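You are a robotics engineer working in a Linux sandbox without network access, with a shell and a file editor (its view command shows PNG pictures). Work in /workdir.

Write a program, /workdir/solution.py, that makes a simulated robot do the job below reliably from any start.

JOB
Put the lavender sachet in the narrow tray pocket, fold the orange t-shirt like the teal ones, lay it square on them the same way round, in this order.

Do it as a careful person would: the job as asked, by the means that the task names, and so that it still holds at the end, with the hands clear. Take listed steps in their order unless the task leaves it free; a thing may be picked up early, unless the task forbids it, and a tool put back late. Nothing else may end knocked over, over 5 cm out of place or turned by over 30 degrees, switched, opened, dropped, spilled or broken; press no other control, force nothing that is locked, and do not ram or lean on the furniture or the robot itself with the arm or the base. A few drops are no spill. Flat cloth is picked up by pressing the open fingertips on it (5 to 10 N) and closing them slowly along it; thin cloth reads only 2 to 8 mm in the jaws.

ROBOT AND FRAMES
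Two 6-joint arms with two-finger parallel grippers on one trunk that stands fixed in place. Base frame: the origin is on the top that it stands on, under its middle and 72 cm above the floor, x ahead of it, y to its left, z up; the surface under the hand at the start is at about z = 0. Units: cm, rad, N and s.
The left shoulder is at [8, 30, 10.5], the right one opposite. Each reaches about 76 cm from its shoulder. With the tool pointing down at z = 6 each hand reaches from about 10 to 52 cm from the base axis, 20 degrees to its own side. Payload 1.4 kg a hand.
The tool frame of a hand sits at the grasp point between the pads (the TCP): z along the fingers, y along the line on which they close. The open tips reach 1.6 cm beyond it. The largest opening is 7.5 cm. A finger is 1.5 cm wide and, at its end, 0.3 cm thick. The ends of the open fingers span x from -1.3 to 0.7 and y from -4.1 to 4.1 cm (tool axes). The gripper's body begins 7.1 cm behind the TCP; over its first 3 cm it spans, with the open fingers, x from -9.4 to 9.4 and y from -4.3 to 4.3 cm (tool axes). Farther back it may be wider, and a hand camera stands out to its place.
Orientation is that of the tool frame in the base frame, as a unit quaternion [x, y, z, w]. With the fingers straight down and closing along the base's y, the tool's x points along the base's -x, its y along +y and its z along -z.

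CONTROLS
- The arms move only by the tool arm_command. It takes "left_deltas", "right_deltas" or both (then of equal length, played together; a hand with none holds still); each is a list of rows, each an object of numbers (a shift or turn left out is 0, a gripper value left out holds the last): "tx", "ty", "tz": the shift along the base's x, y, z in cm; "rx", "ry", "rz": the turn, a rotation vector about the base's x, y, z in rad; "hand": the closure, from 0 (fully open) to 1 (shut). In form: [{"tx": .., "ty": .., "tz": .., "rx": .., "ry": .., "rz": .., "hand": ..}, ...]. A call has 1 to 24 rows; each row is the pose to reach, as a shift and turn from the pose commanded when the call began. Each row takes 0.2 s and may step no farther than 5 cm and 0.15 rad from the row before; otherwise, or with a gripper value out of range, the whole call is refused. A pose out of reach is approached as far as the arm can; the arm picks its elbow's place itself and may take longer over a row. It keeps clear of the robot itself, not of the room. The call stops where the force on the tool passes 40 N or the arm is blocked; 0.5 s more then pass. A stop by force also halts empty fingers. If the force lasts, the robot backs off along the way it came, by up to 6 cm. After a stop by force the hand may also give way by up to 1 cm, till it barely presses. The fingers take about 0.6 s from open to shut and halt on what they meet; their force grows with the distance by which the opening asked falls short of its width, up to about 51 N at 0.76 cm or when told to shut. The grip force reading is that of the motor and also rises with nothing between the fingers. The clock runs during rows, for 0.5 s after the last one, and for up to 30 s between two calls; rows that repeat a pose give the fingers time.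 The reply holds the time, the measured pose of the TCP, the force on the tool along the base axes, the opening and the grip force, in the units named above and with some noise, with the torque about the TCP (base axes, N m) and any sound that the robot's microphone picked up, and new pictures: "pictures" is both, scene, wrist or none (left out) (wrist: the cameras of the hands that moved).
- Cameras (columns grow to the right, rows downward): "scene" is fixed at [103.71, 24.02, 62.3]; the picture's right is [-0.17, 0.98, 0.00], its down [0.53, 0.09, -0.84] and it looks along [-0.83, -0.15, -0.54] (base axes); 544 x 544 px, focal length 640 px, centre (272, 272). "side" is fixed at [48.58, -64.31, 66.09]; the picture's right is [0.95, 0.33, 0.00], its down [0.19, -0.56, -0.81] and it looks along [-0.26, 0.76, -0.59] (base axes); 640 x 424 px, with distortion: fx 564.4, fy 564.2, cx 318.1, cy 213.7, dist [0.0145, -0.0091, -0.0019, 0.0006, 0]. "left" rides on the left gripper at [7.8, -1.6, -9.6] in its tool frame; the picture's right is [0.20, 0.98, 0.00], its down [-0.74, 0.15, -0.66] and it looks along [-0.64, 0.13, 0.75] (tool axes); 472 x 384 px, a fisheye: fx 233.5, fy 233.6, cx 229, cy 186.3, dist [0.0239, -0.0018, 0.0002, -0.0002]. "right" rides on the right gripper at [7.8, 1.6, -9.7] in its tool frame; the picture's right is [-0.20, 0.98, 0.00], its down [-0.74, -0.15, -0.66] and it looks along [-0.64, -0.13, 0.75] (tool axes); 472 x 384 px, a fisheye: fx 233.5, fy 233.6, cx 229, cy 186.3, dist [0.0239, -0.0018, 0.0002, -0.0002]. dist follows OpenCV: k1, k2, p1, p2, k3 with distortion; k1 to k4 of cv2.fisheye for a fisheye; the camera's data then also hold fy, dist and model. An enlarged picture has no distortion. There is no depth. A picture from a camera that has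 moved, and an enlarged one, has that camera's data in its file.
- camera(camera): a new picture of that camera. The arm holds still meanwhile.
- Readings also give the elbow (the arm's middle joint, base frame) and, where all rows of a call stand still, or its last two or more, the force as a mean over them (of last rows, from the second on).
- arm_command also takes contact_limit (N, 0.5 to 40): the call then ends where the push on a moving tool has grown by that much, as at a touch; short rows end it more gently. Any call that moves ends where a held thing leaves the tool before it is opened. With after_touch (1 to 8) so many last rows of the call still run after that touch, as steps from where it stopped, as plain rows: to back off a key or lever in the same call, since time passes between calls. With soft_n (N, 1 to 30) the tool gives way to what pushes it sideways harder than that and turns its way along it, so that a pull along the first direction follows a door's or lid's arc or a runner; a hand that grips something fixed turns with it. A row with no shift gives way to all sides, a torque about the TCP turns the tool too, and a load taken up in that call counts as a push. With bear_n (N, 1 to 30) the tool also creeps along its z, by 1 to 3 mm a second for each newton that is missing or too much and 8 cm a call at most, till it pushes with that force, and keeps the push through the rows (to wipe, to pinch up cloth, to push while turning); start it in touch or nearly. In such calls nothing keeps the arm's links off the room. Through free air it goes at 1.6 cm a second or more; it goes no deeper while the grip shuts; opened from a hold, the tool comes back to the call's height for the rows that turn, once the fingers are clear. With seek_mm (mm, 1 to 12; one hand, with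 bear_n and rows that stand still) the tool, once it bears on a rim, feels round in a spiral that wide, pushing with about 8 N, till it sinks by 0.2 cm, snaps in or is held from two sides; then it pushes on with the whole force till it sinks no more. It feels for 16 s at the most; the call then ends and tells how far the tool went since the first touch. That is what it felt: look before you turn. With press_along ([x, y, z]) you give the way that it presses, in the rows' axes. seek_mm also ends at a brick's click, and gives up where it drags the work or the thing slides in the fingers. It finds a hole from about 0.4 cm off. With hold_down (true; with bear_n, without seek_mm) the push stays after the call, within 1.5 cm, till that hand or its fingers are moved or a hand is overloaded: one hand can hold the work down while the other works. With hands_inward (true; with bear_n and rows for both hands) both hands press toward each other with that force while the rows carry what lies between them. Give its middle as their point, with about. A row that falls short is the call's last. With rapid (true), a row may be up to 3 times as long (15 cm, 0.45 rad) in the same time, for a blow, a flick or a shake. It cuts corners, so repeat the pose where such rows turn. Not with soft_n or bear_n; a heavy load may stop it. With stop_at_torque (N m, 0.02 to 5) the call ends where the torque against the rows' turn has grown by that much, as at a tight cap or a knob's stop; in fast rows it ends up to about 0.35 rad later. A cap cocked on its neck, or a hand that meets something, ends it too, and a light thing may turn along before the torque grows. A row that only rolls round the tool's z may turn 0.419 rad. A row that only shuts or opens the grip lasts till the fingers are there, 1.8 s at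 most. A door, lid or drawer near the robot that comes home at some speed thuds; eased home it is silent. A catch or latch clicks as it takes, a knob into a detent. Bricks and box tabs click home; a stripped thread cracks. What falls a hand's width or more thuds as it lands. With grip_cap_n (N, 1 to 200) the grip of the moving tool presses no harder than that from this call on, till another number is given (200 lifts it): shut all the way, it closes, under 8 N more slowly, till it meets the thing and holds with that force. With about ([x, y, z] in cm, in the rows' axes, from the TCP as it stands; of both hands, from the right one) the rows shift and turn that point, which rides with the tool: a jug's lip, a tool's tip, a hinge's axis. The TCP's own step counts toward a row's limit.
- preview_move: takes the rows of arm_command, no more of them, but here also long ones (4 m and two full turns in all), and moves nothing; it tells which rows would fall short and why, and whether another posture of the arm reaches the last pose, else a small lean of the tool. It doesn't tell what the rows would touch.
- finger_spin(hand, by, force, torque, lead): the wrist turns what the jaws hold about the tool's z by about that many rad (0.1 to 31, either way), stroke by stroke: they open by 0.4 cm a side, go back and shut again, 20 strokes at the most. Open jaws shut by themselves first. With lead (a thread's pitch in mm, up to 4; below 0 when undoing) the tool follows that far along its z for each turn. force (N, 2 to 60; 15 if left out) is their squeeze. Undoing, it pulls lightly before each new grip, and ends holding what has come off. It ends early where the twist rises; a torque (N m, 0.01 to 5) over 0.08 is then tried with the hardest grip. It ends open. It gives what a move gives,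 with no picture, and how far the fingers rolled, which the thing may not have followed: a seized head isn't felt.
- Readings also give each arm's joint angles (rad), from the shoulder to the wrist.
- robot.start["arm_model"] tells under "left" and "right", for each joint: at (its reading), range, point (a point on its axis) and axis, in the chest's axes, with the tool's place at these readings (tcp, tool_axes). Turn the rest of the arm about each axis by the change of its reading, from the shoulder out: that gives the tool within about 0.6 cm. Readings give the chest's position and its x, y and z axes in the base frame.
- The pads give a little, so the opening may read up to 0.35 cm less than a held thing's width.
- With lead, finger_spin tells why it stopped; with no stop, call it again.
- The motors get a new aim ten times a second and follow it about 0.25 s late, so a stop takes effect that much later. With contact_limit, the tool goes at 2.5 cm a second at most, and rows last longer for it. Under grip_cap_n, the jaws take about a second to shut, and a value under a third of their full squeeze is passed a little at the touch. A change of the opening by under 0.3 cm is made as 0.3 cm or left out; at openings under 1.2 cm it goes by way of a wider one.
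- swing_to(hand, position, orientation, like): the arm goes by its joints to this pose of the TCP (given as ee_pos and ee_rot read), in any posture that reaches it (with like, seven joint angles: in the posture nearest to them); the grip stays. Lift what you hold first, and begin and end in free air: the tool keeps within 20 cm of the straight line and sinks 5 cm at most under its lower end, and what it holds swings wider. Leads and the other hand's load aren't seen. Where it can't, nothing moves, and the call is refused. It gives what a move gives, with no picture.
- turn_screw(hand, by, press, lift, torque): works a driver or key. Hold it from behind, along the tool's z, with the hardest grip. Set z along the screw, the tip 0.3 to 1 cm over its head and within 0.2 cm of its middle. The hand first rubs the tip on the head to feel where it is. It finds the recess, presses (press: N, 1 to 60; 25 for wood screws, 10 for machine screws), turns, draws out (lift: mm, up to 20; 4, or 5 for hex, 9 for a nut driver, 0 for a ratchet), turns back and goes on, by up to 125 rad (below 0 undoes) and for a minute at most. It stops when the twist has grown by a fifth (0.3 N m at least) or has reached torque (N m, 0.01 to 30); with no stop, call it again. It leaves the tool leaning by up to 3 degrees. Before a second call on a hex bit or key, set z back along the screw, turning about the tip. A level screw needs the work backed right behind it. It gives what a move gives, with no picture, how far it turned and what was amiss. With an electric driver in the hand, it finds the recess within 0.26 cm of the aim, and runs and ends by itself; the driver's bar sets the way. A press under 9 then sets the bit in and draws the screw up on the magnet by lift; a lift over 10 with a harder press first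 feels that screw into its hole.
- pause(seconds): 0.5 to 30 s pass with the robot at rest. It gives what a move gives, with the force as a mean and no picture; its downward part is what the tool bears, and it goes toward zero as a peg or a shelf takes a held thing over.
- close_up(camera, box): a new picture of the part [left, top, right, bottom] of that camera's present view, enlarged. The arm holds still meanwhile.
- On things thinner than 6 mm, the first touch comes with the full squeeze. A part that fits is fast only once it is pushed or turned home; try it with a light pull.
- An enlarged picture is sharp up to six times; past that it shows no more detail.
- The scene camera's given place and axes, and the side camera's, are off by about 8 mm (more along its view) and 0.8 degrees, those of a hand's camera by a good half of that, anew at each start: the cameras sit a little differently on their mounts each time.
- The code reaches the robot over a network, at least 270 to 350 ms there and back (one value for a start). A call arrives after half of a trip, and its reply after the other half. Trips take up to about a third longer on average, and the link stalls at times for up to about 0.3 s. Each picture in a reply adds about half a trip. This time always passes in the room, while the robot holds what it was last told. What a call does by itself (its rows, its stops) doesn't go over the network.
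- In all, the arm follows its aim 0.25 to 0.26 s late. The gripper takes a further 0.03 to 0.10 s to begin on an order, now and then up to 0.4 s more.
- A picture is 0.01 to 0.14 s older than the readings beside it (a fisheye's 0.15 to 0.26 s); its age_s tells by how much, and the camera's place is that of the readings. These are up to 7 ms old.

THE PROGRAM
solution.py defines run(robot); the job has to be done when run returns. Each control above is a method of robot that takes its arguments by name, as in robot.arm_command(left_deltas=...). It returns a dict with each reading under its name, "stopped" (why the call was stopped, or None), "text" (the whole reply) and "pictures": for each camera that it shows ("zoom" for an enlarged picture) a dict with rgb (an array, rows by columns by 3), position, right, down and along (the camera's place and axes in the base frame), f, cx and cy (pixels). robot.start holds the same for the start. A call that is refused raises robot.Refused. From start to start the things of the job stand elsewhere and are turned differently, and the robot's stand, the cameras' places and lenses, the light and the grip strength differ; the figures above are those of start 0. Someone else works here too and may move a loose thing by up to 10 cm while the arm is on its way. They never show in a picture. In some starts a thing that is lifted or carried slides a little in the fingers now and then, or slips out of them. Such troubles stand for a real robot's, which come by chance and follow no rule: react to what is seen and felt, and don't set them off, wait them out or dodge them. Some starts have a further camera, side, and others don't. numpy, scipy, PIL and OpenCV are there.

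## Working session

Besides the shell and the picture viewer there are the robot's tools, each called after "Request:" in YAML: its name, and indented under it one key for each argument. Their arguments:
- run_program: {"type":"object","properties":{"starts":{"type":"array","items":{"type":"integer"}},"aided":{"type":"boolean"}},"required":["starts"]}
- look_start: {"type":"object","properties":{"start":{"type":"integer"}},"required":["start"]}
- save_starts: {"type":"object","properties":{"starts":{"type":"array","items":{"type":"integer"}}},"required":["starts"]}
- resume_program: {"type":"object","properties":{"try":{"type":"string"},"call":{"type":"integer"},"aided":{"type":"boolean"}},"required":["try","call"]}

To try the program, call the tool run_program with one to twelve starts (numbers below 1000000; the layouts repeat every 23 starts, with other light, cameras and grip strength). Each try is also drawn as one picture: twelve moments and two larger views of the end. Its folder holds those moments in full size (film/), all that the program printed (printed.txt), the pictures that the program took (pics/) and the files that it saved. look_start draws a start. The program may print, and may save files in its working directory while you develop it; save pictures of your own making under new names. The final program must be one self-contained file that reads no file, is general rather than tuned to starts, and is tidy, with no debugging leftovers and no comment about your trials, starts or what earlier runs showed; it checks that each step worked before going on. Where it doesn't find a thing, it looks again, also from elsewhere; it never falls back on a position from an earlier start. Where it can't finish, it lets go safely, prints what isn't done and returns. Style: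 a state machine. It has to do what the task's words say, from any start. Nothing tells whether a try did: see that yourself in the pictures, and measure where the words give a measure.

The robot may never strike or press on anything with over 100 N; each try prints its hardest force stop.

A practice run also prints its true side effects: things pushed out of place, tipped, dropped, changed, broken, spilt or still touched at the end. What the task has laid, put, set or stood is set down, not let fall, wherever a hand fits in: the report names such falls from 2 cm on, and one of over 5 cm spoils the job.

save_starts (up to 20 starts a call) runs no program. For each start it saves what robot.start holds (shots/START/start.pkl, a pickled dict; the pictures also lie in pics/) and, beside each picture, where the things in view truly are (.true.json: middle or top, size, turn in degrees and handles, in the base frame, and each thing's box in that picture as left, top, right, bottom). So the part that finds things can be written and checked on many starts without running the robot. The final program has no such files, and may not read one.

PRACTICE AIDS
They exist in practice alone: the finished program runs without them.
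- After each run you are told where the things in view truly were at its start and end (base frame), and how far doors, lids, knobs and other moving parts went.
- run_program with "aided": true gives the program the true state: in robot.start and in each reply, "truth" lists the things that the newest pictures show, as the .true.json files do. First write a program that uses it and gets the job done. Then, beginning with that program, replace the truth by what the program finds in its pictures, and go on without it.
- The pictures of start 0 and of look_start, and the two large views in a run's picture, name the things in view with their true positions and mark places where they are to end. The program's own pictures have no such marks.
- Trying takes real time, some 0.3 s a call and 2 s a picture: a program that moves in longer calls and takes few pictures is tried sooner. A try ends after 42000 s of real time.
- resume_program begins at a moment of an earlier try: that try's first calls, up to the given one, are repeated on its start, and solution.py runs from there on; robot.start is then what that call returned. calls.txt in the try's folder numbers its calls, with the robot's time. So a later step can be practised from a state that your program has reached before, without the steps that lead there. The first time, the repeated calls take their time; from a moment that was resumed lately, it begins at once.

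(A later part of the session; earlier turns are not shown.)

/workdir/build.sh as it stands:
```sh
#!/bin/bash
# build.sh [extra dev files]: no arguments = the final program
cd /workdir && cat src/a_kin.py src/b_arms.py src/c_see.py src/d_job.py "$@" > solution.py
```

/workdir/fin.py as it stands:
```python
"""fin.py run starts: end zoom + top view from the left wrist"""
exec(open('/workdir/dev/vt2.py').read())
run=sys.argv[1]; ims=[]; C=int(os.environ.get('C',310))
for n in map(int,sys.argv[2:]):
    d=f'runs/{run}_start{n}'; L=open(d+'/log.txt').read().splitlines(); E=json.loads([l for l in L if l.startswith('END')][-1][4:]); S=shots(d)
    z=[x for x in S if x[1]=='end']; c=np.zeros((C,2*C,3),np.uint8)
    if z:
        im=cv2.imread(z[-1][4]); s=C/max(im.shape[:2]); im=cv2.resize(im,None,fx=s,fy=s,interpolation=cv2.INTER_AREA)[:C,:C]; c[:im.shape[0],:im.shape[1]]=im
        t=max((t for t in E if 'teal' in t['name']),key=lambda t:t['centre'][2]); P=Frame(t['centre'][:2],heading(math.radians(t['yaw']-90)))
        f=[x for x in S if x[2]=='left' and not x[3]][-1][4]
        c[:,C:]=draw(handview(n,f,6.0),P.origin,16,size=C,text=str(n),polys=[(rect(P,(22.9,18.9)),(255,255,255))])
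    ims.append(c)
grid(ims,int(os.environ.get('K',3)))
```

```bash
cd /workdir && cat src/c_see.py
```

```text
# ---------------------------------------------------------------- vision

SCALE = 5
CORNER = np.array([0.0, -60.0])
GRID = CORNER + np.moveaxis(np.mgrid[:76 * SCALE, :124 * SCALE], 0, -1) / SCALE


def project(picture, points):
    """Pixels of base-frame points."""
    d = (points - picture['position']).astype(np.float32)
    x, y, z = (d @ np.float32(picture[axis]) for axis in ('right', 'down', 'along'))
    if picture.get('model') == 'fisheye':
        r, k = np.hypot(x, y), picture['dist']
        t = np.arctan2(r, z)
        scale = t * (1 + k[0] * t ** 2 + k[1] * t ** 4) / np.maximum(r, 1e-6)
    else:
        scale = 1 / np.maximum(z, 1e-3)
    return np.stack([picture['cx'] + picture['f'] * scale * x, picture['cy'] + picture['f'] * scale * y], -1).astype(np.float32)


def disc(radius):
    return cv2.getStructuringElement(cv2.MORPH_ELLIPSE, (2 * radius + 1,) * 2)


def opened(mask, radius):
    return cv2.morphologyEx(mask.astype(np.uint8), cv2.MORPH_OPEN, disc(radius)) > 0


def closed(mask, radius):
    return cv2.morphologyEx(mask.astype(np.uint8), cv2.MORPH_CLOSE, disc(radius)) > 0


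def grown(mask, radius):
    return cv2.dilate(mask.astype(np.uint8), disc(radius)) > 0


def largest(mask):
    count, labels, sizes, _ = cv2.connectedComponentsWithStats(mask.astype(np.uint8))
    return labels == 1 + sizes[1:, cv2.CC_STAT_AREA].argmax() if count > 1 else np.zeros(mask.shape, bool)


def area(mask):
    return mask.sum() / SCALE ** 2


def cells(mask, z):
    """The base-frame points of a mask's cells at height z; None for no mask."""
    return None if mask is None else np.insert(GRID[mask], 2, z, 1)


def sample(values, frame, s, t):
    """Values of the grid at places in a frame."""
    indices = (frame.point(s[..., None], t[..., None]) - CORNER) * SCALE
    return cv2.remap(np.float32(values), np.float32(indices[..., ::-1]), None, cv2.INTER_LINEAR)


def straight_edge(values, frame):
    """Frame on the straight line near a frame's origin across which the values drop most, or None."""
    s, t = np.mgrid[-3.5:3.51:0.1, -7.5:7.51:0.5]
    drop = -ndimage.gaussian_filter1d(sample(values, frame, s, t), 3.0, axis=0, order=1)
    lanes, places = t[0], s[drop.argmax(0), 0]
    slope, offset = stats.siegelslopes(places, lanes)
    on = (abs(places - offset - slope * lanes) < 0.8) & (drop.max(0) > 0.01)
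    if on.mean() < 0.6:
        return None
    slope, offset = np.polyfit(lanes[on], places[on], 1)
    return Frame(frame.point(offset), frame.along - slope * frame.across)


def mount_error(picture, p, R, opening):
    """How far a hand's camera sits from its reading, in tool axes, judged by the fingertips. None if they don't show."""
    depth, across = np.mgrid[-30:31, -20:21] * 0.05
    width, weight = 0.14 + 0.27 * np.maximum(depth, 0), 1 / (0.6 + abs(depth))
    finger = weight * ((depth > 0) & (abs(across) < width - 0.05))
    around = weight * ((depth > -0.45) & (abs(across) < width + 0.4) & ((depth < -0.05) | (abs(across) > width + 0.05)))
    wedge = np.float32(around / around.sum() - finger / finger.sum())
    brightness = np.log(np.float32(picture['rgb'][..., 0]) + 25)
    camera = R.T @ (picture['position'] - p)
    z, y = np.mgrid[3.6:-4:-0.05, -3:3:0.05]
    normal, offset, inner = 0.02 * np.eye(3), np.zeros(3), np.s_[:-35, 22:-22]
    for side in (-1, 1):
        tip = np.array([0.3, side * (opening / 2 + 0.2), 0.0])
        plane = tip + np.stack([0 * z, y, z], -1)
        patch = cv2.remap(brightness, project(picture, p + plane @ R.T), None, cv2.INTER_LINEAR)
        score = cv2.filter2D(patch, -1, wedge)[inner]
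        best = np.unravel_index(score.argmax(), score.shape)
        if score[best] < 0.25:
            return None
        ray = unit(plane[inner][best] - camera)
        across_ray = np.eye(3) - np.outer(ray, ray)
        normal, offset = normal + across_ray, offset + across_ray @ (tip - camera)
    error = np.linalg.solve(normal, offset)
    return error if norm(error) < 2.5 else None


class View:
    """A picture redrawn from above on the level plane at height z. A hand's view is truest under its fingertips."""

    def __init__(self, picture, z, fingertips=None):
        self.camera, self.z = picture['position'], z
        pixels = project(picture, np.dstack([GRID, np.full(GRID.shape[:2], z)]))
        self.seen = ((pixels > 1) & (pixels < np.array(picture['rgb'].shape[1::-1]) - 2)).all(-1)
        self.distance = np.full(GRID.shape[:2], 15.0)
        if fingertips is not None:
            self.distance = norm(GRID - fingertips[:2])
            self.seen &= self.distance < 30
        if picture.get('model') == 'fisheye':
            self.seen &= norm(pixels - [picture['cx'], picture['cy']]) < 1.05 * picture['f']
        smooth = cv2.GaussianBlur(np.float32(picture['rgb']) / 255, (0, 0), 0.7)
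        self.rgb = cv2.remap(smooth, pixels, None, cv2.INTER_LINEAR)
        self.light, self.red, self.yellow = np.moveaxis(cv2.cvtColor(self.rgb, cv2.COLOR_RGB2Lab), -1, 0)
        self.warm = self.seen & (self.yellow > 6) & (self.light > 20) & (self.red > -10)

    def glare(self, where):
        """The share of a part of the view that is too bright for the camera."""
        part = self.warm & where
        return np.mean(self.rgb[part, 0] > 0.99) if part.any() else 0.0

    def patch(self, colour, least_area):
        """The largest patch in which `colour` is positive, or None."""
        mask = largest(closed(opened(self.seen & (colour > 0), 1), 5))
        return ndimage.binary_fill_holes(mask) if area(mask) > least_area else None

    def sachet(self):
        """Frame along the lavender sachet, or None."""
        wood = np.median(self.yellow[self.warm]) if self.warm.any() else 20.0
        purple = np.minimum(self.red - 5, 0.5 * self.red - self.yellow - 12)
        core = self.patch(purple, 5)
        if core is None:
            return None
        cool = np.minimum(0.3 * (wood - 20), 3) + 0.3 * self.red - self.yellow
        lit = grown(core, 12) & (self.light > 0.5 * np.median(self.light[core]))
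        mask = self.patch(np.where(lit, np.minimum(cool, self.red - 2), -1), 12)
        if mask is None or area(mask) > 60:
            return None
        centre, (a, b), degrees = cv2.minAreaRect(np.float32(GRID[opened(mask, 2)]))
        return Frame(centre, heading(math.radians(degrees + 90 * (a < b))))

    def pile(self):
        """Frame at the middle of the teal pile's far edge, pointing away from the robot, or None."""
        mask = self.patch(-self.red - 0.2 * self.yellow - 7, 80)
        if mask is None:
            return None
        points = GRID[mask]
        cut = grown(~self.seen, 2)[mask]
        frame = Frame(points.mean(0), [1, 0])
        for _ in range(3):
            s, t = frame.s(points), frame.t(points)
            far = np.median([s[abs(t - lane) < 0.3].max(initial=-99) for lane in np.arange(-4, 4.1, 0.5)])
            rows = [(row - far, abs(s - row) < 0.25) for row in far - np.arange(3.5, 20.0, 0.5)]
            middles = [(row, (t[on].max() + t[on].min()) / 2) for row, on in rows
                       if on.any() and not cut[on].any() and np.ptp(t[on]) > 14]
            if len(middles) < 8:
                return None
            slope, offset = np.polyfit(*np.transpose(middles), 1)
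            frame = Frame(frame.point(far, offset), frame.along + slope * frame.across)
        return frame

    def pocket(self, guess):
        """Frame across the tray's pocket, fitted to its two long walls, or None. Their tops are lighter than their insides."""
        s, t = np.mgrid[-6:6.01:0.1, -9:9.01:0.4]
        light = np.where(self.seen, np.log(self.light + 8), np.nan)
        width, best, found = 58, 0.1, None
        shifts = s[width // 2 + 2:-width // 2 - 2, 0]
        for swerve in np.arange(-0.15, 0.151, 0.01):
            frame = Frame(guess.origin, guess.along + swerve * guess.across)
            patch = sample(light, frame, s, t)
            rise = np.nan_to_num(np.clip(patch[4:] - patch[:-4], -0.15, 0.15)).mean(1)
            near, far = -rise[:-width], rise[width:]
            score = np.minimum(near + far, 3 * np.minimum(near, far) + 0.05) * (abs(shifts) < 2.2)
            if score.max() > best:
                best, found = score.max(), Frame(frame.point(shifts[score.argmax()]), frame.along)
        return found

    def table_edge(self, y):
        """The x at which the table top ends around this y, or else the farthest x in sight."""
        strip = abs(GRID[0, :, 1] - y) < 14
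        light, seen = np.log(self.light[:, strip] + 5), self.seen[:, strip]
        for row in range(47 * SCALE, len(GRID) - SCALE):
            columns = seen[row + SCALE]
            if columns.sum() < 3 * SCALE:
                break
            before, after = np.median(light[row - 6:row, columns], 0), light[row + 1:row + SCALE, columns].max(0)
            if np.median(before - after) > 0.1:
                break
        return GRID[row, 0, 0]

    def shirt(self, table):
        """Mask of the orange shirt, or None if it can't be told from the wood. `table` masks the open table."""
        if area(self.warm & table) < 60:
            return None
        bright = np.percentile(self.light[self.warm & table], 70)
        clipped = np.clip(2 * self.glare(table) - 0.7, 0, 1)
        tone = cv2.GaussianBlur((1 - 0.8 * clipped) * self.red + (0.15 + 0.65 * clipped) * self.yellow, (0, 0), 0.8)
        values = tone[self.warm & table & (self.light > 0.65 * bright)]
        wood, orange = np.percentile(values, [8, 98])
        for _ in range(6):
            limit = wood + max(0.42 * (orange - wood), 5.5)
            if area(values > limit) < 8:
                return None
            wood, orange = np.median(values[values <= limit]), np.median(values[values > limit])
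        limit += 0.22 * clipped * (orange - wood)
        sure = opened(self.warm & (self.light > np.where(table, 0.25, 0.72) * bright) & (tone > limit), 1)
        sure &= largest(grown(sure & table, 6)) | ~table
        # Glare gives cloth and wood the same colour; there the cloth's shadow line decides.
        glare = self.rgb[..., 0] > 0.955 * np.percentile(self.rgb[..., 0][self.warm], 99.8)
        doubtful = grown(sure, 2) | (self.warm & grown(glare, 2) & grown(sure, 18))
        markers = np.where(sure, 2, np.where(doubtful, 0, 1)).astype(np.int32)
        cv2.watershed((self.rgb * 255).astype(np.uint8), markers)
        return ndimage.binary_fill_holes(largest(opened(closed(markers == 2, 2), 2)))


class Outline:
    """The shirt's outline, pieced together from the views taken since it was last touched."""

    def __init__(self):
        self.cloth, self.seen = np.zeros((2, *GRID.shape[:2]), bool)
        self.distance = np.full(GRID.shape[:2], np.inf)

    def add(self, view, table):
        cloth = view.shirt(table)
        if cloth is None:
            return
        known = cloth | (view.seen & ~grown(table & opened(~view.warm, 2), 2))
        self.seen |= view.seen
        better = known & (view.distance <= self.distance)
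        self.cloth[better], self.distance[better] = cloth[better], view.distance[better]

    def rim(self, wanted):
        """The best seen of the outline's points for which `wanted` holds."""
        bare = ~self.cloth & np.isfinite(self.distance)
        rim = largest(opened(self.cloth, 2)) & grown(opened(bare, 2), 2)
        points, distance = GRID[rim], self.distance[rim]
        keep = wanted(points)
        return points[keep & (distance < distance[keep].min() + 9)] if keep.any() else points[keep]

    def corner(self, outward, near, radius):
        """The point within `radius` of `near` that lies farthest outward, or None."""
        points = self.rim(lambda p: norm(p - near) < radius)
        if len(points) < 10:
            return None
        reach = points @ outward
        return points[reach > reach.max() - 0.25].mean(0)

    def edge(self, near, outward, reach=5.0, half=1.5):
        """Where the line through `near` leaves the cloth in the direction `outward`, or None."""
        frame = Frame(near, outward)
        points = self.rim(lambda p: frame.covers(p, (2 * reach, 2 * half)))
        lane = np.floor(frame.t(points) * 2.5)
        outermost = [frame.s(points[lane == i]).max() for i in np.unique(lane)]
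        return frame.point(np.median(outermost)) if len(outermost) >= 2.5 * half else None

    def middle(self, near=None, radius=4.0):
        """The middle of the cloth, or of its part around `near`."""
        points = GRID[largest(self.cloth)]
        if near is not None:
            points = points[norm(points - near) < radius]
        return points.mean(0) if len(points) else None


class Eyes:
    """Gives views from the newest pictures, with the cameras' places corrected by what has been seen."""

    def __init__(self, arms):
        self.arms, self.mount_errors, self.sightings = arms, {hand: [] for hand in HANDS}, []
        # Seen from the side or from behind, the arms hide the work, so the other fixed camera may be the better one.
        askew = {name: abs(angle(-self.picture(name)['along'])) + handicap
                 for name, handicap in (('scene', 0.0), ('side', 0.5)) if name in arms.reading['pictures']}
        self.fixed = min(askew, key=askew.get)
        self.fixed_position = self.picture(self.fixed)['position']
        for hand in HANDS:
            self.note_mount(hand)

    def picture(self, camera, points=None):
        """A camera's picture since the last move; with points, an enlarged one of them, exposed for that part alone."""
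        robot, pictures, key = self.arms.robot, self.arms.reading['pictures'], camera if points is None else (camera, 'enlarged')
        if key not in pictures and points is None:
            pictures[key] = robot.camera(camera=camera)['pictures'][camera]
        elif key not in pictures:
            whole = self.picture(camera)
            pixels, size = project(whole, points), np.array(whole['rgb'].shape[1::-1])
            box = *np.clip(pixels.min(0), 0, size - 61), *np.clip(pixels.max(0), 60, size - 1)
            pictures[key] = robot.close_up(camera=camera, box=[int(v) for v in box])['pictures']['zoom']
        return pictures[key] | {name: np.array(pictures[key][name], float) for name in ('position', 'right', 'down', 'along')}

    def forget(self):
        self.arms.reading['pictures'] = {}

    def note_mount(self, hand):
        error = mount_error(self.picture(hand), *self.arms.pose(hand), self.arms.width(hand)) if self.arms.jaws[hand] > 2 else None
        if error is not None:
            self.mount_errors[hand].append(error)

    def hand(self, hand, z, part=None):
        """The view from a hand, or an enlarged one of the part of the table that `part` masks."""
        if part is None:
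            self.note_mount(hand)
        picture, (p, R) = self.picture(hand, cells(part, z)), self.arms.pose(hand)
        picture['position'] += R @ np.median(self.mount_errors[hand] or [np.zeros(3)], 0) - droop(hand, p) * UP
        return View(picture, z, p)

    def scene_turn(self):
        """The small turn of the fixed camera that best explains where the hands found what it showed."""
        seen, found = ([unit(pair[k] - self.fixed_position) for pair in self.sightings] + list(0.15 * np.eye(3)) for k in (0, 1))
        return Rotation.align_vectors(found, seen)[0].as_matrix()

    def scene(self, z, part=None):
        """The view from the fixed camera, or an enlarged one of the part of the table that `part` masks."""
        correction = self.scene_turn()
        points = None if part is None else self.fixed_position + (cells(part, z) - self.fixed_position) @ correction
        picture = self.picture(self.fixed, points)
        return View(picture | {axis: correction @ picture[axis] for axis in ('right', 'down', 'along')}, z)

    def calibrate(self, seen, found):
        """Takes a point as the fixed camera showed it and as a hand's camera found it."""
        if norm(seen - found) < (4.0 if self.sightings else 7.0):
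            self.sightings.append((self.fixed_position + self.scene_turn().T @ (seen - self.fixed_position), found))
```

```bash
cd /workdir && sed -i 's/^ORDER = .*/ORDER = [7, 2, 21, 114, 15, 19, 127, 0, 5, 10, 13, 16]/' dev/v027.py && ./build.sh dev/trace.py dev/v027.py && python -c "import solution" && rm -rf src_027 && cp -r src src_027
```

```text
(no output)
```

Request:
run_program:
  starts: [7,2,21,114,15,19,127,0,5,10,13,16]
  aided: true

```text
start 7: the program ran to its end; ended at 238 s after 85 calls; force stops 0; side effects: none; picture: runs/027_start7/film.png
truly, at the start (base frame, cm): lavender sachet middle [48.4, 1.8, 1.1], turned 126.0 degrees; narrow tray pocket top [47.5, 20.7, 0.6], turned 89.0 degrees; orange t-shirt middle [31.1, -24.9, 3.2], its own corners (two of the hem, then the upper outer ends) [[38.8, -22.9, 0.1], [31.8, -25.1, 0.1], [24.3, -16.2, 0.1], [38.0, -31.3, 0.1]], the middle of its top edge [22.4, -24.3, 0.5], 20% lying open; folded teal t-shirt middle [31.2, 20.8, 3.7], turned 89.0 degrees; laundry tray middle [34.3, 20.9, 1.2], turned 89.0 degrees; folded teal t-shirt middle [30.9, 21.3, 1.6], turned 88.0 degrees
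truly, at the end (base frame, cm): lavender sachet middle [47.3, 19.4, 1.7], turned 89.0 degrees; narrow tray pocket top [47.5, 20.7, 0.6], turned 89.0 degrees; orange t-shirt middle [33.9, 17.3, 6.5], its own corners (two of the hem, then the upper outer ends) [[26.5, 17.1, 5.2], [41.0, 8.6, 2.6], [33.9, 23.9, 5.6], [36.0, 14.7, 7.9]], the middle of its top edge [21.7, 15.8, 4.9], 27% lying open; folded teal t-shirt middle [31.2, 20.8, 3.7], turned 89.0 degrees; folded teal t-shirt middle [30.9, 21.3, 1.6], turned 88.0 degrees; laundry tray middle [34.3, 20.9, 1.2], turned 89.0 degrees
Done.

start 2: the program ran to its end; ended at 233 s after 85 calls; force stops 0; side effects: none; picture: runs/027_start2/film.png
truly, at the start (base frame, cm): lavender sachet middle [51.3, 0.7, 1.1], turned 85.0 degrees; narrow tray pocket top [47.5, 21.4, 0.6], turned 92.0 degrees; orange t-shirt middle [36.3, -31.3, 3.2], its own corners (two of the hem, then the upper outer ends) [[44.1, -29.8, 0.1], [37.0, -31.5, 0.1], [30.1, -22.1, 0.1], [42.8, -38.2, 0.1]], the middle of its top edge [27.7, -30.1, 0.5], 20% lying open; folded teal t-shirt middle [31.2, 20.6, 3.7], turned 92.0 degrees; laundry tray middle [34.3, 20.9, 1.2], turned 92.0 degrees; folded teal t-shirt middle [30.7, 20.9, 1.6], turned 91.0 degrees
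truly, at the end (base frame, cm): lavender sachet middle [47.3, 21.6, 1.7], turned 91.0 degrees; narrow tray pocket top [47.5, 21.4, 0.6], turned 92.0 degrees; orange t-shirt middle [31.6, 21.3, 6.4], its own corners (two of the hem, then the upper outer ends) [[22.7, 17.5, 5.7], [26.0, 24.1, 6.7], [31.6, 28.5, 5.7], [36.8, 14.7, 5.9]], the middle of its top edge [20.0, 21.8, 4.9], 27% lying open; folded teal t-shirt middle [31.2, 20.6, 3.7], turned 92.0 degrees; folded teal t-shirt middle [30.7, 20.9, 1.6], turned 91.0 degrees; laundry tray middle [34.3, 20.9, 1.2], turned 92.0 degrees
Done.

start 21: the program ran to its end; ended at 239 s after 92 calls; force stops 0; side effects: none; picture: runs/027_start21/film.png
truly, at the start (base frame, cm): lavender sachet middle [48.2, -0.9, 1.1], turned 100.0 degrees; narrow tray pocket top [47.3, 19.0, 0.6], turned 90.0 degrees; orange t-shirt middle [29.0, -26.8, 3.2], its own corners (two of the hem, then the upper outer ends) [[36.7, -25.0, 0.1], [29.7, -27.0, 0.1], [22.4, -17.9, 0.1], [35.7, -33.4, 0.1]], the middle of its top edge [20.3, -25.9, 0.5], 21% lying open; folded teal t-shirt middle [30.9, 18.8, 3.7], turned 90.0 degrees; laundry tray middle [34.0, 19.0, 1.2], turned 90.0 degrees; folded teal t-shirt middle [30.6, 19.2, 1.6], turned 89.0 degrees
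truly, at the end (base frame, cm): lavender sachet middle [47.3, 17.7, 1.7], turned 89.0 degrees; narrow tray pocket top [47.2, 19.0, 0.6], turned 90.0 degrees; orange t-shirt middle [33.3, 18.9, 6.7], its own corners (two of the hem, then the upper outer ends) [[26.3, 14.9, 6.2], [28.1, 22.0, 6.4], [33.1, 23.6, 5.8], [34.2, 17.8, 5.2]], the middle of its top edge [28.0, 18.8, 4.9], 23% lying open; folded teal t-shirt middle [30.8, 18.7, 3.7], turned 90.0 degrees; folded teal t-shirt middle [30.6, 19.2, 1.6], turned 89.0 degrees; laundry tray middle [34.0, 19.0, 1.2], turned 90.0 degrees
Done.

start 114: the program ran to its end; ended at 228 s after 89 calls; force stops 0; side effects: none; picture: runs/027_start114/film.png
truly, at the start (base frame, cm): lavender sachet middle [50.1, 0.7, 1.1], turned 96.0 degrees; narrow tray pocket top [45.2, 21.8, 0.6], turned 95.0 degrees; orange t-shirt middle [37.5, -30.7, 3.2], its own corners (two of the hem, then the upper outer ends) [[45.4, -30.0, 0.1], [38.2, -31.1, 0.1], [32.2, -21.1, 0.1], [43.3, -38.2, 0.1]], the middle of its top edge [29.1, -28.8, 0.5], 21% lying open; laundry tray middle [32.0, 20.7, 1.2], turned 95.0 degrees; folded teal t-shirt middle [28.9, 20.2, 3.7], turned 95.0 degrees; folded teal t-shirt middle [28.4, 20.2, 1.6], turned 94.0 degrees
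truly, at the end (base frame, cm): lavender sachet middle [45.0, 22.1, 1.7], turned 94.0 degrees; narrow tray pocket top [45.2, 21.8, 0.6], turned 95.0 degrees; orange t-shirt middle [30.8, 20.8, 6.4], its own corners (two of the hem, then the upper outer ends) [[23.5, 16.0, 5.8], [23.7, 20.9, 6.2], [29.9, 26.2, 6.6], [34.8, 14.2, 5.7]], the middle of its top edge [19.0, 19.8, 4.9], 27% lying open; folded teal t-shirt middle [28.9, 20.2, 3.7], turned 95.0 degrees; folded teal t-shirt middle [28.4, 20.2, 1.6], turned 94.0 degrees; laundry tray middle [32.0, 20.7, 1.2], turned 95.0 degrees
Done.

start 15: the program ran to its end; ended at 254 s after 97 calls; force stops 0; side effects: none; picture: runs/027_start15/film.png
truly, at the start (base frame, cm): lavender sachet middle [45.1, 24.4, 1.1], turned 85.0 degrees; narrow tray pocket top [42.0, 44.9, 0.6], turned 89.0 degrees; orange t-shirt middle [35.1, -3.1, 3.2], its own corners (two of the hem, then the upper outer ends) [[42.8, -1.0, 0.1], [35.8, -3.3, 0.1], [28.3, 5.6, 0.1], [42.0, -9.5, 0.1]], the middle of its top edge [26.4, -2.5, 0.5], 21% lying open; laundry tray middle [28.8, 45.1, 1.2], turned 89.0 degrees; folded teal t-shirt middle [25.6, 44.9, 3.7], turned 90.0 degrees; folded teal t-shirt middle [25.4, 45.4, 1.6], turned 89.0 degrees
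truly, at the end (base frame, cm): lavender sachet middle [42.3, 44.4, 1.7], turned -91.0 degrees; narrow tray pocket top [42.0, 44.9, 0.6], turned 89.0 degrees; orange t-shirt middle [26.9, 45.1, 6.6], its own corners (two of the hem, then the upper outer ends) [[18.5, 42.4, 5.9], [18.8, 47.8, 6.5], [29.0, 52.9, 7.1], [29.9, 36.8, 5.6]], the middle of its top edge [15.4, 45.0, 5.2], 26% lying open; folded teal t-shirt middle [25.6, 44.9, 3.7], turned 90.0 degrees; folded teal t-shirt middle [25.4, 45.4, 1.6], turned 89.0 degrees; laundry tray middle [28.7, 45.1, 1.2], turned 89.0 degrees
Done.

start 19: the program ran to its end; ended at 284 s after 105 calls; force stops 0; side effects: none; picture: runs/027_start19/film.png
truly, at the start (base frame, cm): lavender sachet middle [52.1, 20.6, 1.1], turned 96.0 degrees; narrow tray pocket top [47.1, 41.6, 0.6], turned 92.0 degrees; orange t-shirt middle [38.6, -5.7, 3.2], its own corners (two of the hem, then the upper outer ends) [[46.0, -2.8, 0.1], [39.4, -5.8, 0.1], [30.8, 2.1, 0.1], [46.2, -11.3, 0.1]], the middle of its top edge [29.9, -6.2, 0.5], 20% lying open; folded teal t-shirt middle [30.7, 40.7, 3.7], turned 93.0 degrees; laundry tray middle [33.8, 41.1, 1.2], turned 92.0 degrees; folded teal t-shirt middle [30.2, 40.9, 1.6], turned 92.0 degrees
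truly, at the end (base frame, cm): lavender sachet middle [47.0, 40.6, 1.7], turned 93.0 degrees; narrow tray pocket top [47.1, 41.6, 0.6], turned 92.0 degrees; orange t-shirt middle [22.8, -0.7, 1.5], its own corners (two of the hem, then the upper outer ends) [[16.2, -3.2, 2.0], [15.8, -0.6, 1.9], [23.5, 1.2, 1.1], [27.8, -7.2, 1.2]], the middle of its top edge [9.9, -1.7, 0.2], 29% lying open; folded teal t-shirt middle [30.7, 40.7, 3.7], turned 93.0 degrees; folded teal t-shirt middle [30.2, 40.9, 1.6], turned 92.0 degrees; laundry tray middle [33.8, 41.1, 1.2], turned 92.0 degrees
stack: the fingers missed some layers of the folded shirt
stack: the fingers missed some layers of the folded shirt
stack: the fingers missed some layers of the folded shirt
stack: the fingers missed some layers of the folded shirt
Not done: lay it on the pile

start 127: the program ran to its end; ended at 243 s after 84 calls; force stops 0; side effects: none; picture: runs/027_start127/film.png
truly, at the start (base frame, cm): lavender sachet middle [52.0, 20.3, 1.1], turned 111.0 degrees; narrow tray pocket top [45.1, 40.8, 0.6], turned 90.0 degrees; orange t-shirt middle [38.5, -10.6, 3.2], its own corners (two of the hem, then the upper outer ends) [[46.1, -12.9, 0.1], [39.0, -11.1, 0.1], [37.3, 0.4, 0.1], [40.9, -19.7, 0.1]], the middle of its top edge [31.4, -5.5, 0.5], 20% lying open; laundry tray middle [31.9, 40.8, 1.2], turned 90.0 degrees; folded teal t-shirt middle [28.7, 40.6, 3.7], turned 90.0 degrees; folded teal t-shirt middle [28.5, 41.0, 1.6], turned 89.0 degrees
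truly, at the end (base frame, cm): lavender sachet middle [45.6, 42.1, 1.7], turned -95.0 degrees; narrow tray pocket top [45.3, 40.7, 0.6], turned 90.0 degrees; orange t-shirt middle [30.6, 41.5, 6.3], its own corners (two of the hem, then the upper outer ends) [[23.0, 39.4, 6.3], [24.3, 43.9, 5.3], [31.6, 46.5, 5.7], [32.5, 35.0, 6.0]], the middle of its top edge [19.1, 41.5, 4.9], 28% lying open; folded teal t-shirt middle [28.9, 40.6, 3.7], turned 90.0 degrees; folded teal t-shirt middle [28.6, 41.0, 1.6], turned 89.0 degrees; laundry tray middle [32.0, 40.8, 1.2], turned 90.0 degrees
Done.

start 0: the program ran to its end; ended at 234 s after 91 calls; force stops 0; side effects: none; picture: runs/027_start0/film.png
truly, at the start (base frame, cm): lavender sachet middle [51.0, 12.0, 1.1], turned 100.0 degrees; narrow tray pocket top [47.3, 30.2, 0.6], turned 91.0 degrees; orange t-shirt middle [28.8, -18.3, 3.2], its own corners (two of the hem, then the upper outer ends) [[36.7, -18.8, 0.1], [29.4, -18.7, 0.1], [25.1, -7.9, 0.1], [33.3, -26.6, 0.1]], the middle of its top edge [20.7, -15.1, 0.5], 21% lying open; folded teal t-shirt middle [30.9, 29.8, 3.7], turned 91.0 degrees; laundry tray middle [34.1, 30.0, 1.2], turned 91.0 degrees; folded teal t-shirt middle [30.6, 30.1, 1.6], turned 90.0 degrees
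truly, at the end (base frame, cm): lavender sachet middle [46.9, 30.2, 1.7], turned 91.0 degrees; narrow tray pocket top [47.3, 30.2, 0.6], turned 91.0 degrees; orange t-shirt middle [32.6, 30.7, 6.2], its own corners (two of the hem, then the upper outer ends) [[24.5, 29.7, 5.7], [26.1, 33.2, 6.2], [32.6, 38.4, 6.6], [37.3, 22.9, 5.6]], the middle of its top edge [20.6, 30.2, 4.9], 28% lying open; folded teal t-shirt middle [30.9, 29.8, 3.7], turned 91.0 degrees; folded teal t-shirt middle [30.6, 30.1, 1.6], turned 90.0 degrees; laundry tray middle [34.1, 30.0, 1.2], turned 91.0 degrees
Done.

start 5: the program ran to its end; ended at 234 s after 84 calls; force stops 0; side effects: none; picture: runs/027_start5/film.png
truly, at the start (base frame, cm): lavender sachet middle [53.4, 8.0, 1.1], turned 92.0 degrees; narrow tray pocket top [49.7, 25.5, 0.6], turned 87.0 degrees; orange t-shirt middle [36.6, -24.0, 3.2], its own corners (two of the hem, then the upper outer ends) [[44.5, -24.0, 0.1], [37.2, -24.4, 0.1], [32.1, -13.9, 0.1], [41.7, -32.0, 0.1]], the middle of its top edge [28.3, -21.3, 0.5], 21% lying open; folded teal t-shirt middle [33.4, 26.1, 3.7], turned 88.0 degrees; laundry tray middle [36.5, 26.2, 1.2], turned 87.0 degrees; folded teal t-shirt middle [33.2, 26.7, 1.6], turned 87.0 degrees
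truly, at the end (base frame, cm): lavender sachet middle [49.5, 25.7, 1.7], turned 88.0 degrees; narrow tray pocket top [49.7, 25.5, 0.6], turned 87.0 degrees; orange t-shirt middle [35.4, 26.5, 6.5], its own corners (two of the hem, then the upper outer ends) [[26.8, 23.2, 5.7], [27.7, 28.0, 6.1], [35.3, 33.4, 6.4], [40.8, 23.8, 5.5]], the middle of its top edge [23.7, 24.3, 4.9], 27% lying open; folded teal t-shirt middle [33.4, 26.1, 3.7], turned 88.0 degrees; folded teal t-shirt middle [33.2, 26.7, 1.6], turned 87.0 degrees; laundry tray middle [36.5, 26.2, 1.2], turned 87.0 degrees
Done.

start 10: the program ran to its end; ended at 232 s after 84 calls; force stops 0; side effects: none; picture: runs/027_start10/film.png
truly, at the start (base frame, cm): lavender sachet middle [53.1, 7.5, 1.1], turned 98.0 degrees; narrow tray pocket top [49.9, 24.5, 0.6], turned 87.0 degrees; orange t-shirt middle [32.9, -22.5, 3.2], its own corners (two of the hem, then the upper outer ends) [[40.8, -21.9, 0.1], [33.6, -22.9, 0.1], [27.7, -12.8, 0.1], [38.6, -30.1, 0.1]], the middle of its top edge [24.5, -20.5, 0.5], 21% lying open; folded teal t-shirt middle [33.5, 25.1, 3.7], turned 88.0 degrees; laundry tray middle [36.6, 25.2, 1.2], turned 87.0 degrees; folded teal t-shirt middle [33.3, 25.7, 1.6], turned 87.0 degrees
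truly, at the end (base frame, cm): lavender sachet middle [49.6, 24.4, 1.7], turned 86.0 degrees; narrow tray pocket top [49.9, 24.5, 0.6], turned 87.0 degrees; orange t-shirt middle [34.1, 25.2, 6.3], its own corners (two of the hem, then the upper outer ends) [[26.9, 23.8, 5.9], [27.5, 26.6, 6.3], [34.4, 31.8, 6.1], [33.4, 19.8, 5.7]], the middle of its top edge [22.2, 27.0, 4.9], 28% lying open; folded teal t-shirt middle [33.5, 25.1, 3.7], turned 88.0 degrees; folded teal t-shirt middle [33.3, 25.7, 1.6], turned 87.0 degrees; laundry tray middle [36.6, 25.2, 1.2], turned 87.0 degrees
Done.

start 13: the program ran to its end; ended at 246 s after 97 calls; force stops 0; side effects: none; picture: runs/027_start13/film.png
truly, at the start (base frame, cm): lavender sachet middle [45.9, 20.6, 1.1], turned 111.0 degrees; narrow tray pocket top [42.3, 39.0, 0.6], turned 90.0 degrees; orange t-shirt middle [35.0, -5.0, 3.2], its own corners (two of the hem, then the upper outer ends) [[42.7, -2.9, 0.1], [35.7, -5.2, 0.1], [28.2, 3.7, 0.1], [41.9, -11.4, 0.1]], the middle of its top edge [26.3, -4.4, 0.5], 20% lying open; laundry tray middle [29.0, 39.0, 1.2], turned 90.0 degrees; folded teal t-shirt middle [25.9, 38.8, 3.7], turned 90.0 degrees; folded teal t-shirt middle [25.6, 39.2, 1.6], turned 89.0 degrees
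truly, at the end (base frame, cm): lavender sachet middle [42.2, 39.0, 1.7], turned 89.0 degrees; narrow tray pocket top [42.2, 39.0, 0.6], turned 90.0 degrees; orange t-shirt middle [28.3, 38.7, 6.3], its own corners (two of the hem, then the upper outer ends) [[20.7, 39.0, 6.2], [21.0, 39.6, 6.1], [29.0, 44.3, 6.0], [30.4, 34.5, 5.6]], the middle of its top edge [16.2, 38.7, 4.9], 26% lying open; folded teal t-shirt middle [25.8, 38.8, 3.7], turned 90.0 degrees; folded teal t-shirt middle [25.6, 39.2, 1.6], turned 89.0 degrees; laundry tray middle [29.0, 39.0, 1.2], turned 90.0 degrees
Done.

start 16: the program ran to its end; ended at 236 s after 87 calls; force stops 0; side effects: none; picture: runs/027_start16/film.png
truly, at the start (base frame, cm): lavender sachet middle [53.4, 6.6, 1.1], turned 94.0 degrees; narrow tray pocket top [52.3, 24.0, 0.6], turned 90.0 degrees; orange t-shirt middle [32.4, -23.5, 3.2], its own corners (two of the hem, then the upper outer ends) [[39.7, -20.4, 0.1], [33.2, -23.6, 0.1], [24.5, -15.8, 0.1], [40.2, -28.9, 0.1]], the middle of its top edge [23.8, -24.1, 0.5], 21% lying open; folded teal t-shirt middle [35.9, 23.8, 3.7], turned 90.0 degrees; folded teal t-shirt middle [35.6, 24.2, 1.6], turned 89.0 degrees; laundry tray middle [39.0, 24.0, 1.2], turned 90.0 degrees
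truly, at the end (base frame, cm): lavender sachet middle [51.9, 23.1, 1.7], turned 89.0 degrees; narrow tray pocket top [52.3, 24.0, 0.6], turned 90.0 degrees; orange t-shirt middle [37.3, 23.2, 6.4], its own corners (two of the hem, then the upper outer ends) [[30.9, 16.4, 6.7], [29.2, 25.1, 6.1], [40.0, 30.4, 6.0], [40.5, 14.5, 6.2]], the middle of its top edge [25.8, 22.8, 4.9], 26% lying open; folded teal t-shirt middle [35.9, 23.8, 3.7], turned 90.0 degrees; folded teal t-shirt middle [35.6, 24.2, 1.6], turned 89.0 degrees; laundry tray middle [39.0, 24.0, 1.2], turned 90.0 degrees
Done.
```

```bash
cd /workdir && python pk2.py 027 7 2 21 114 15 19 127 0 5 10 13 16; C=250 python fin.py 027 7 2 21 114 15 19 127 0 5 10 13 16; cat pk2.py
```

```text
  7 table neck -1.9 far 18.7 hem 2.7 n2f 20.6 w 15.5/16.5 top5.4 yaw  3 ax  1 | seen -2.6 19.2 pile -0.5 hands 4.5>-3.4(cmd-3.7) t0.6 yaw-0>-2 FOLD[0] | end neck -9.4 far 11.4 n2f 20.8 ctr  0.9 t -5.2 -3.8 w 16.0/18.2 yaw  2 ax  4 top9.6
  2 table neck -2.3 far 18.0 hem 2.7 n2f 20.3 w 20.0/16.3 top4.3 yaw -5 ax -3 | seen -2.4 20.6 pile -0.3 hands 4.6>-3.8(cmd-4.1) t-0.5 yaw0>-2 FOLD[1] | end neck-11.2 far  8.2 n2f 19.4 ctr -1.6 t  1.6 -0.1 w 20.3/17.6 yaw -5 ax -5 top9.2
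 21 table neck -7.1 far 15.2 hem 0.5 n2f 22.3 w 19.8/15.9 top5.3 yaw  2 ax  1 | seen -6.8 16.5 pile  0.3 hands 3.1>-0.1(cmd-0.5) t-0.0 yaw-10>-3 FOLD[-5] | end neck -2.8 far 11.2 n2f 14.0 ctr  4.1 t  0.1  1.0 w 16.0/17.6 yaw  3 ax  4 top9.8
114 table neck -3.0 far 18.1 hem 2.0 n2f 21.1 w 19.5/16.3 top4.1 yaw  4 ax  0 | seen -3.2 19.6 pile  0.1 hands 4.6>-2.4(cmd-2.9) t0.0 yaw-4>-2 FOLD[-1] | end neck -9.9 far 10.5 n2f 20.4 ctr  0.2 t  0.5  0.2 w 19.3/17.1 yaw  3 ax -1 top9.0
 15 table neck -2.5 far 17.6 hem 0.9 n2f 20.2 w 20.5/15.2 top5.5 yaw  1 ax  3 | seen -2.0 19.2 pile  0.4 hands 4.5>-2.4(cmd-2.7) t0.0 yaw-1>-8 FOLD[5] | end neck-10.2 far  8.4 n2f 18.6 ctr -1.0 t  0.1 -0.2 w 20.2/16.6 yaw -3 ax -1 top10.0
127 table neck -2.6 far 18.4 hem 2.5 n2f 21.1 w 19.8/16.7 top4.3 yaw  1 ax -1 | seen -1.6 19.5 pile  0.0 hands 4.6>-2.8(cmd-3.2) t0.7 yaw1>-6 FOLD[-4] | end neck -9.8 far 10.3 n2f 20.1 ctr  0.1 t  0.9  0.8 w 19.8/17.8 yaw -3 ax -0 top8.7
  0 table neck -3.2 far 17.6 hem 1.7 n2f 20.8 w 18.9/15.0 top4.2 yaw -1 ax  2 | seen -4.1 19.0 pile -0.7 hands 4.1>-3.1(cmd-3.5) t0.3 yaw-0>-3 FOLD[-1] | end neck-10.3 far 10.5 n2f 20.8 ctr  0.0 t  0.6  0.8 w 19.3/17.6 yaw -1 ax  1 top9.1
  5 table neck -3.0 far 17.3 hem 1.3 n2f 20.3 w 17.4/16.7 top6.0 yaw  5 ax 12 | seen -4.0 19.0 pile  0.1 hands 4.2>-2.7(cmd-2.8) t0.4 yaw-1>-5 FOLD[8] | end neck -9.6 far 10.2 n2f 19.8 ctr  0.2 t -2.1  1.0 w 18.5/16.3 yaw  7 ax  9 top10.1
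 10 table neck -2.4 far 18.9 hem 3.0 n2f 21.3 w 19.2/17.3 top4.0 yaw -2 ax -3 | seen -2.7 19.8 pile -0.8 hands 4.7>-3.9(cmd-4.1) t0.0 yaw-3>-4 FOLD[0] | end neck-11.4 far  9.7 n2f 21.1 ctr -0.9 t  1.5  0.2 w 18.8/18.0 yaw  2 ax -3 top9.2
 13 table neck -3.5 far 18.3 hem 2.0 n2f 21.8 w 17.8/15.5 top4.2 yaw  0 ax -1 | seen -3.0 18.6 pile -0.1 hands 4.6>-1.7(cmd-2.2) t-0.4 yaw-4>-5 FOLD[-1] | end neck -9.6 far 11.2 n2f 20.8 ctr  0.7 t -0.1 -0.7 w 17.6/16.8 yaw -2 ax -2 top9.3
 16 table neck -3.0 far 17.9 hem 1.9 n2f 20.9 w 18.6/16.2 top4.1 yaw  2 ax  3 | seen -3.0 19.0 pile -0.0 hands 4.6>-2.3(cmd-2.8) t-0.4 yaw-1>-3 FOLD[6] | end neck-10.1 far  9.8 n2f 19.9 ctr -0.2 t -1.0 -0.1 w 18.4/15.6 yaw  5 ax  3 top9.8
"""pk2.py run starts: compact transfer analysis"""
exec(open('/workdir/dev/vt2.py').read())
R=lambda v:np.round(np.array(v,float),1).tolist()
def geo(f,s):
    q=np.array(s['corners']+s['own_corners'][:2]+[s['neck']]); c=np.c_[f.s(q[:,:2]),f.t(q[:,:2]),q[:,2]]; b=c[:4]; o=np.argsort(b[:,0]); nr,fr=b[o[:2]],b[o[2:]]; nr,fr=nr[np.argsort(-nr[:,1])],fr[np.argsort(-fr[:,1])]
    return dict(far=fr[:,0].mean(),neck=c[6,0],nt=c[6,1],ft=fr[:,1].mean(),yaw=math.degrees(math.atan2(fr[1,0]-fr[0,0],fr[0,1]-fr[1,1])),ax=math.degrees(angle(fr.mean(0)-c[6])),w=fr[0,1]-fr[1,1],wn=nr[0,1]-nr[1,1],hem=c[4:6,0].mean(),top=s['top_z'],nr=nr,fr=fr)
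if __name__=='__main__':
  run=sys.argv[1]
  for n in map(int,sys.argv[2:]):
    d=f'runs/{run}_start{n}'; L=open(d+'/log.txt').read().splitlines(); E=json.loads([l for l in L if l.startswith('END')][-1][4:])
    i=[k for k,l in enumerate(L) if l.startswith('STATE stack')]
    if not i: continue
    i=i[-1]; fr=eval(L[i].split('frame')[1]); S=Frame(fr[:2],heading(math.radians(fr[2])))
    t=max((t for t in E if 'teal' in t['name']),key=lambda t:t['centre'][2]); P=Frame(t['centre'][:2],heading(math.radians(t['yaw']-90)))
    st=stages(d); a=geo(S,[x for x in st if x[0]=='check_fold'][-1][1]); e=[x for x in st if x[0]=='end']
    if not e: continue
    b=geo(P,e[0][1]); ex=eval([l for l in L[i:] if 'extents' in l][0].split('extents')[1])
    W=[l for l in L[i:] if l.startswith('[') and 'l cmd' in l and 'r cmd' in l and re.search(r'w[01]\.\d+ r',l)][:5]
    H=lambda l,f,k='at':np.array([[f.s(np.array(eval(p))[:2]),f.t(np.array(eval(p))[:2]),eval(p)[2]] for p in re.findall(k+r'(\[.*?\])',l)])
    h0,h1,c1=H(W[0],S),H(W[-1],P),H(W[-1],P,'cmd'); hy=lambda h:math.degrees(math.atan2(h[1,0]-h[0,0],h[0,1]-h[1,1]))
    F=[eval(l.split('FOLD')[1].split('expected')[0]) for l in L[i:] if 'FOLD' in l]
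    pe=re.search(r's (\S+)',[l for l in L if 'PILE err' in l][-1])[1]
    print(f"{n:3d} table neck{a['neck']:5.1f} far{a['far']:5.1f} hem{a['hem']:4.1f} n2f{a['far']-a['neck']:5.1f} w{a['w']:5.1f}/{a['wn']:4.1f} top{a['top']} yaw{a['yaw']:3.0f} ax{a['ax']:3.0f} | seen{ex[0]:5.1f}{ex[1]:5.1f} pile{pe:>5} hands {h0[:,0].mean():.1f}>{h1[:,0].mean():.1f}(cmd{c1[:,0].mean():.1f}) t{h1[:,1].mean():.1f} yaw{hy(h0):.0f}>{hy(h1):.0f} FOLD{[f and round(f[1]) for f in F]} | end neck{b['neck']:5.1f} far{b['far']:5.1f} n2f{b['far']-b['neck']:5.1f} ctr{(b['far']+b['neck']-.2)/2:5.1f} t{b['nt']:5.1f}{b['ft']:5.1f} w{b['w']:5.1f}/{b['wn']:4.1f} yaw{b['yaw']:3.0f} ax{b['ax']:3.0f} top{b['top']}")
```

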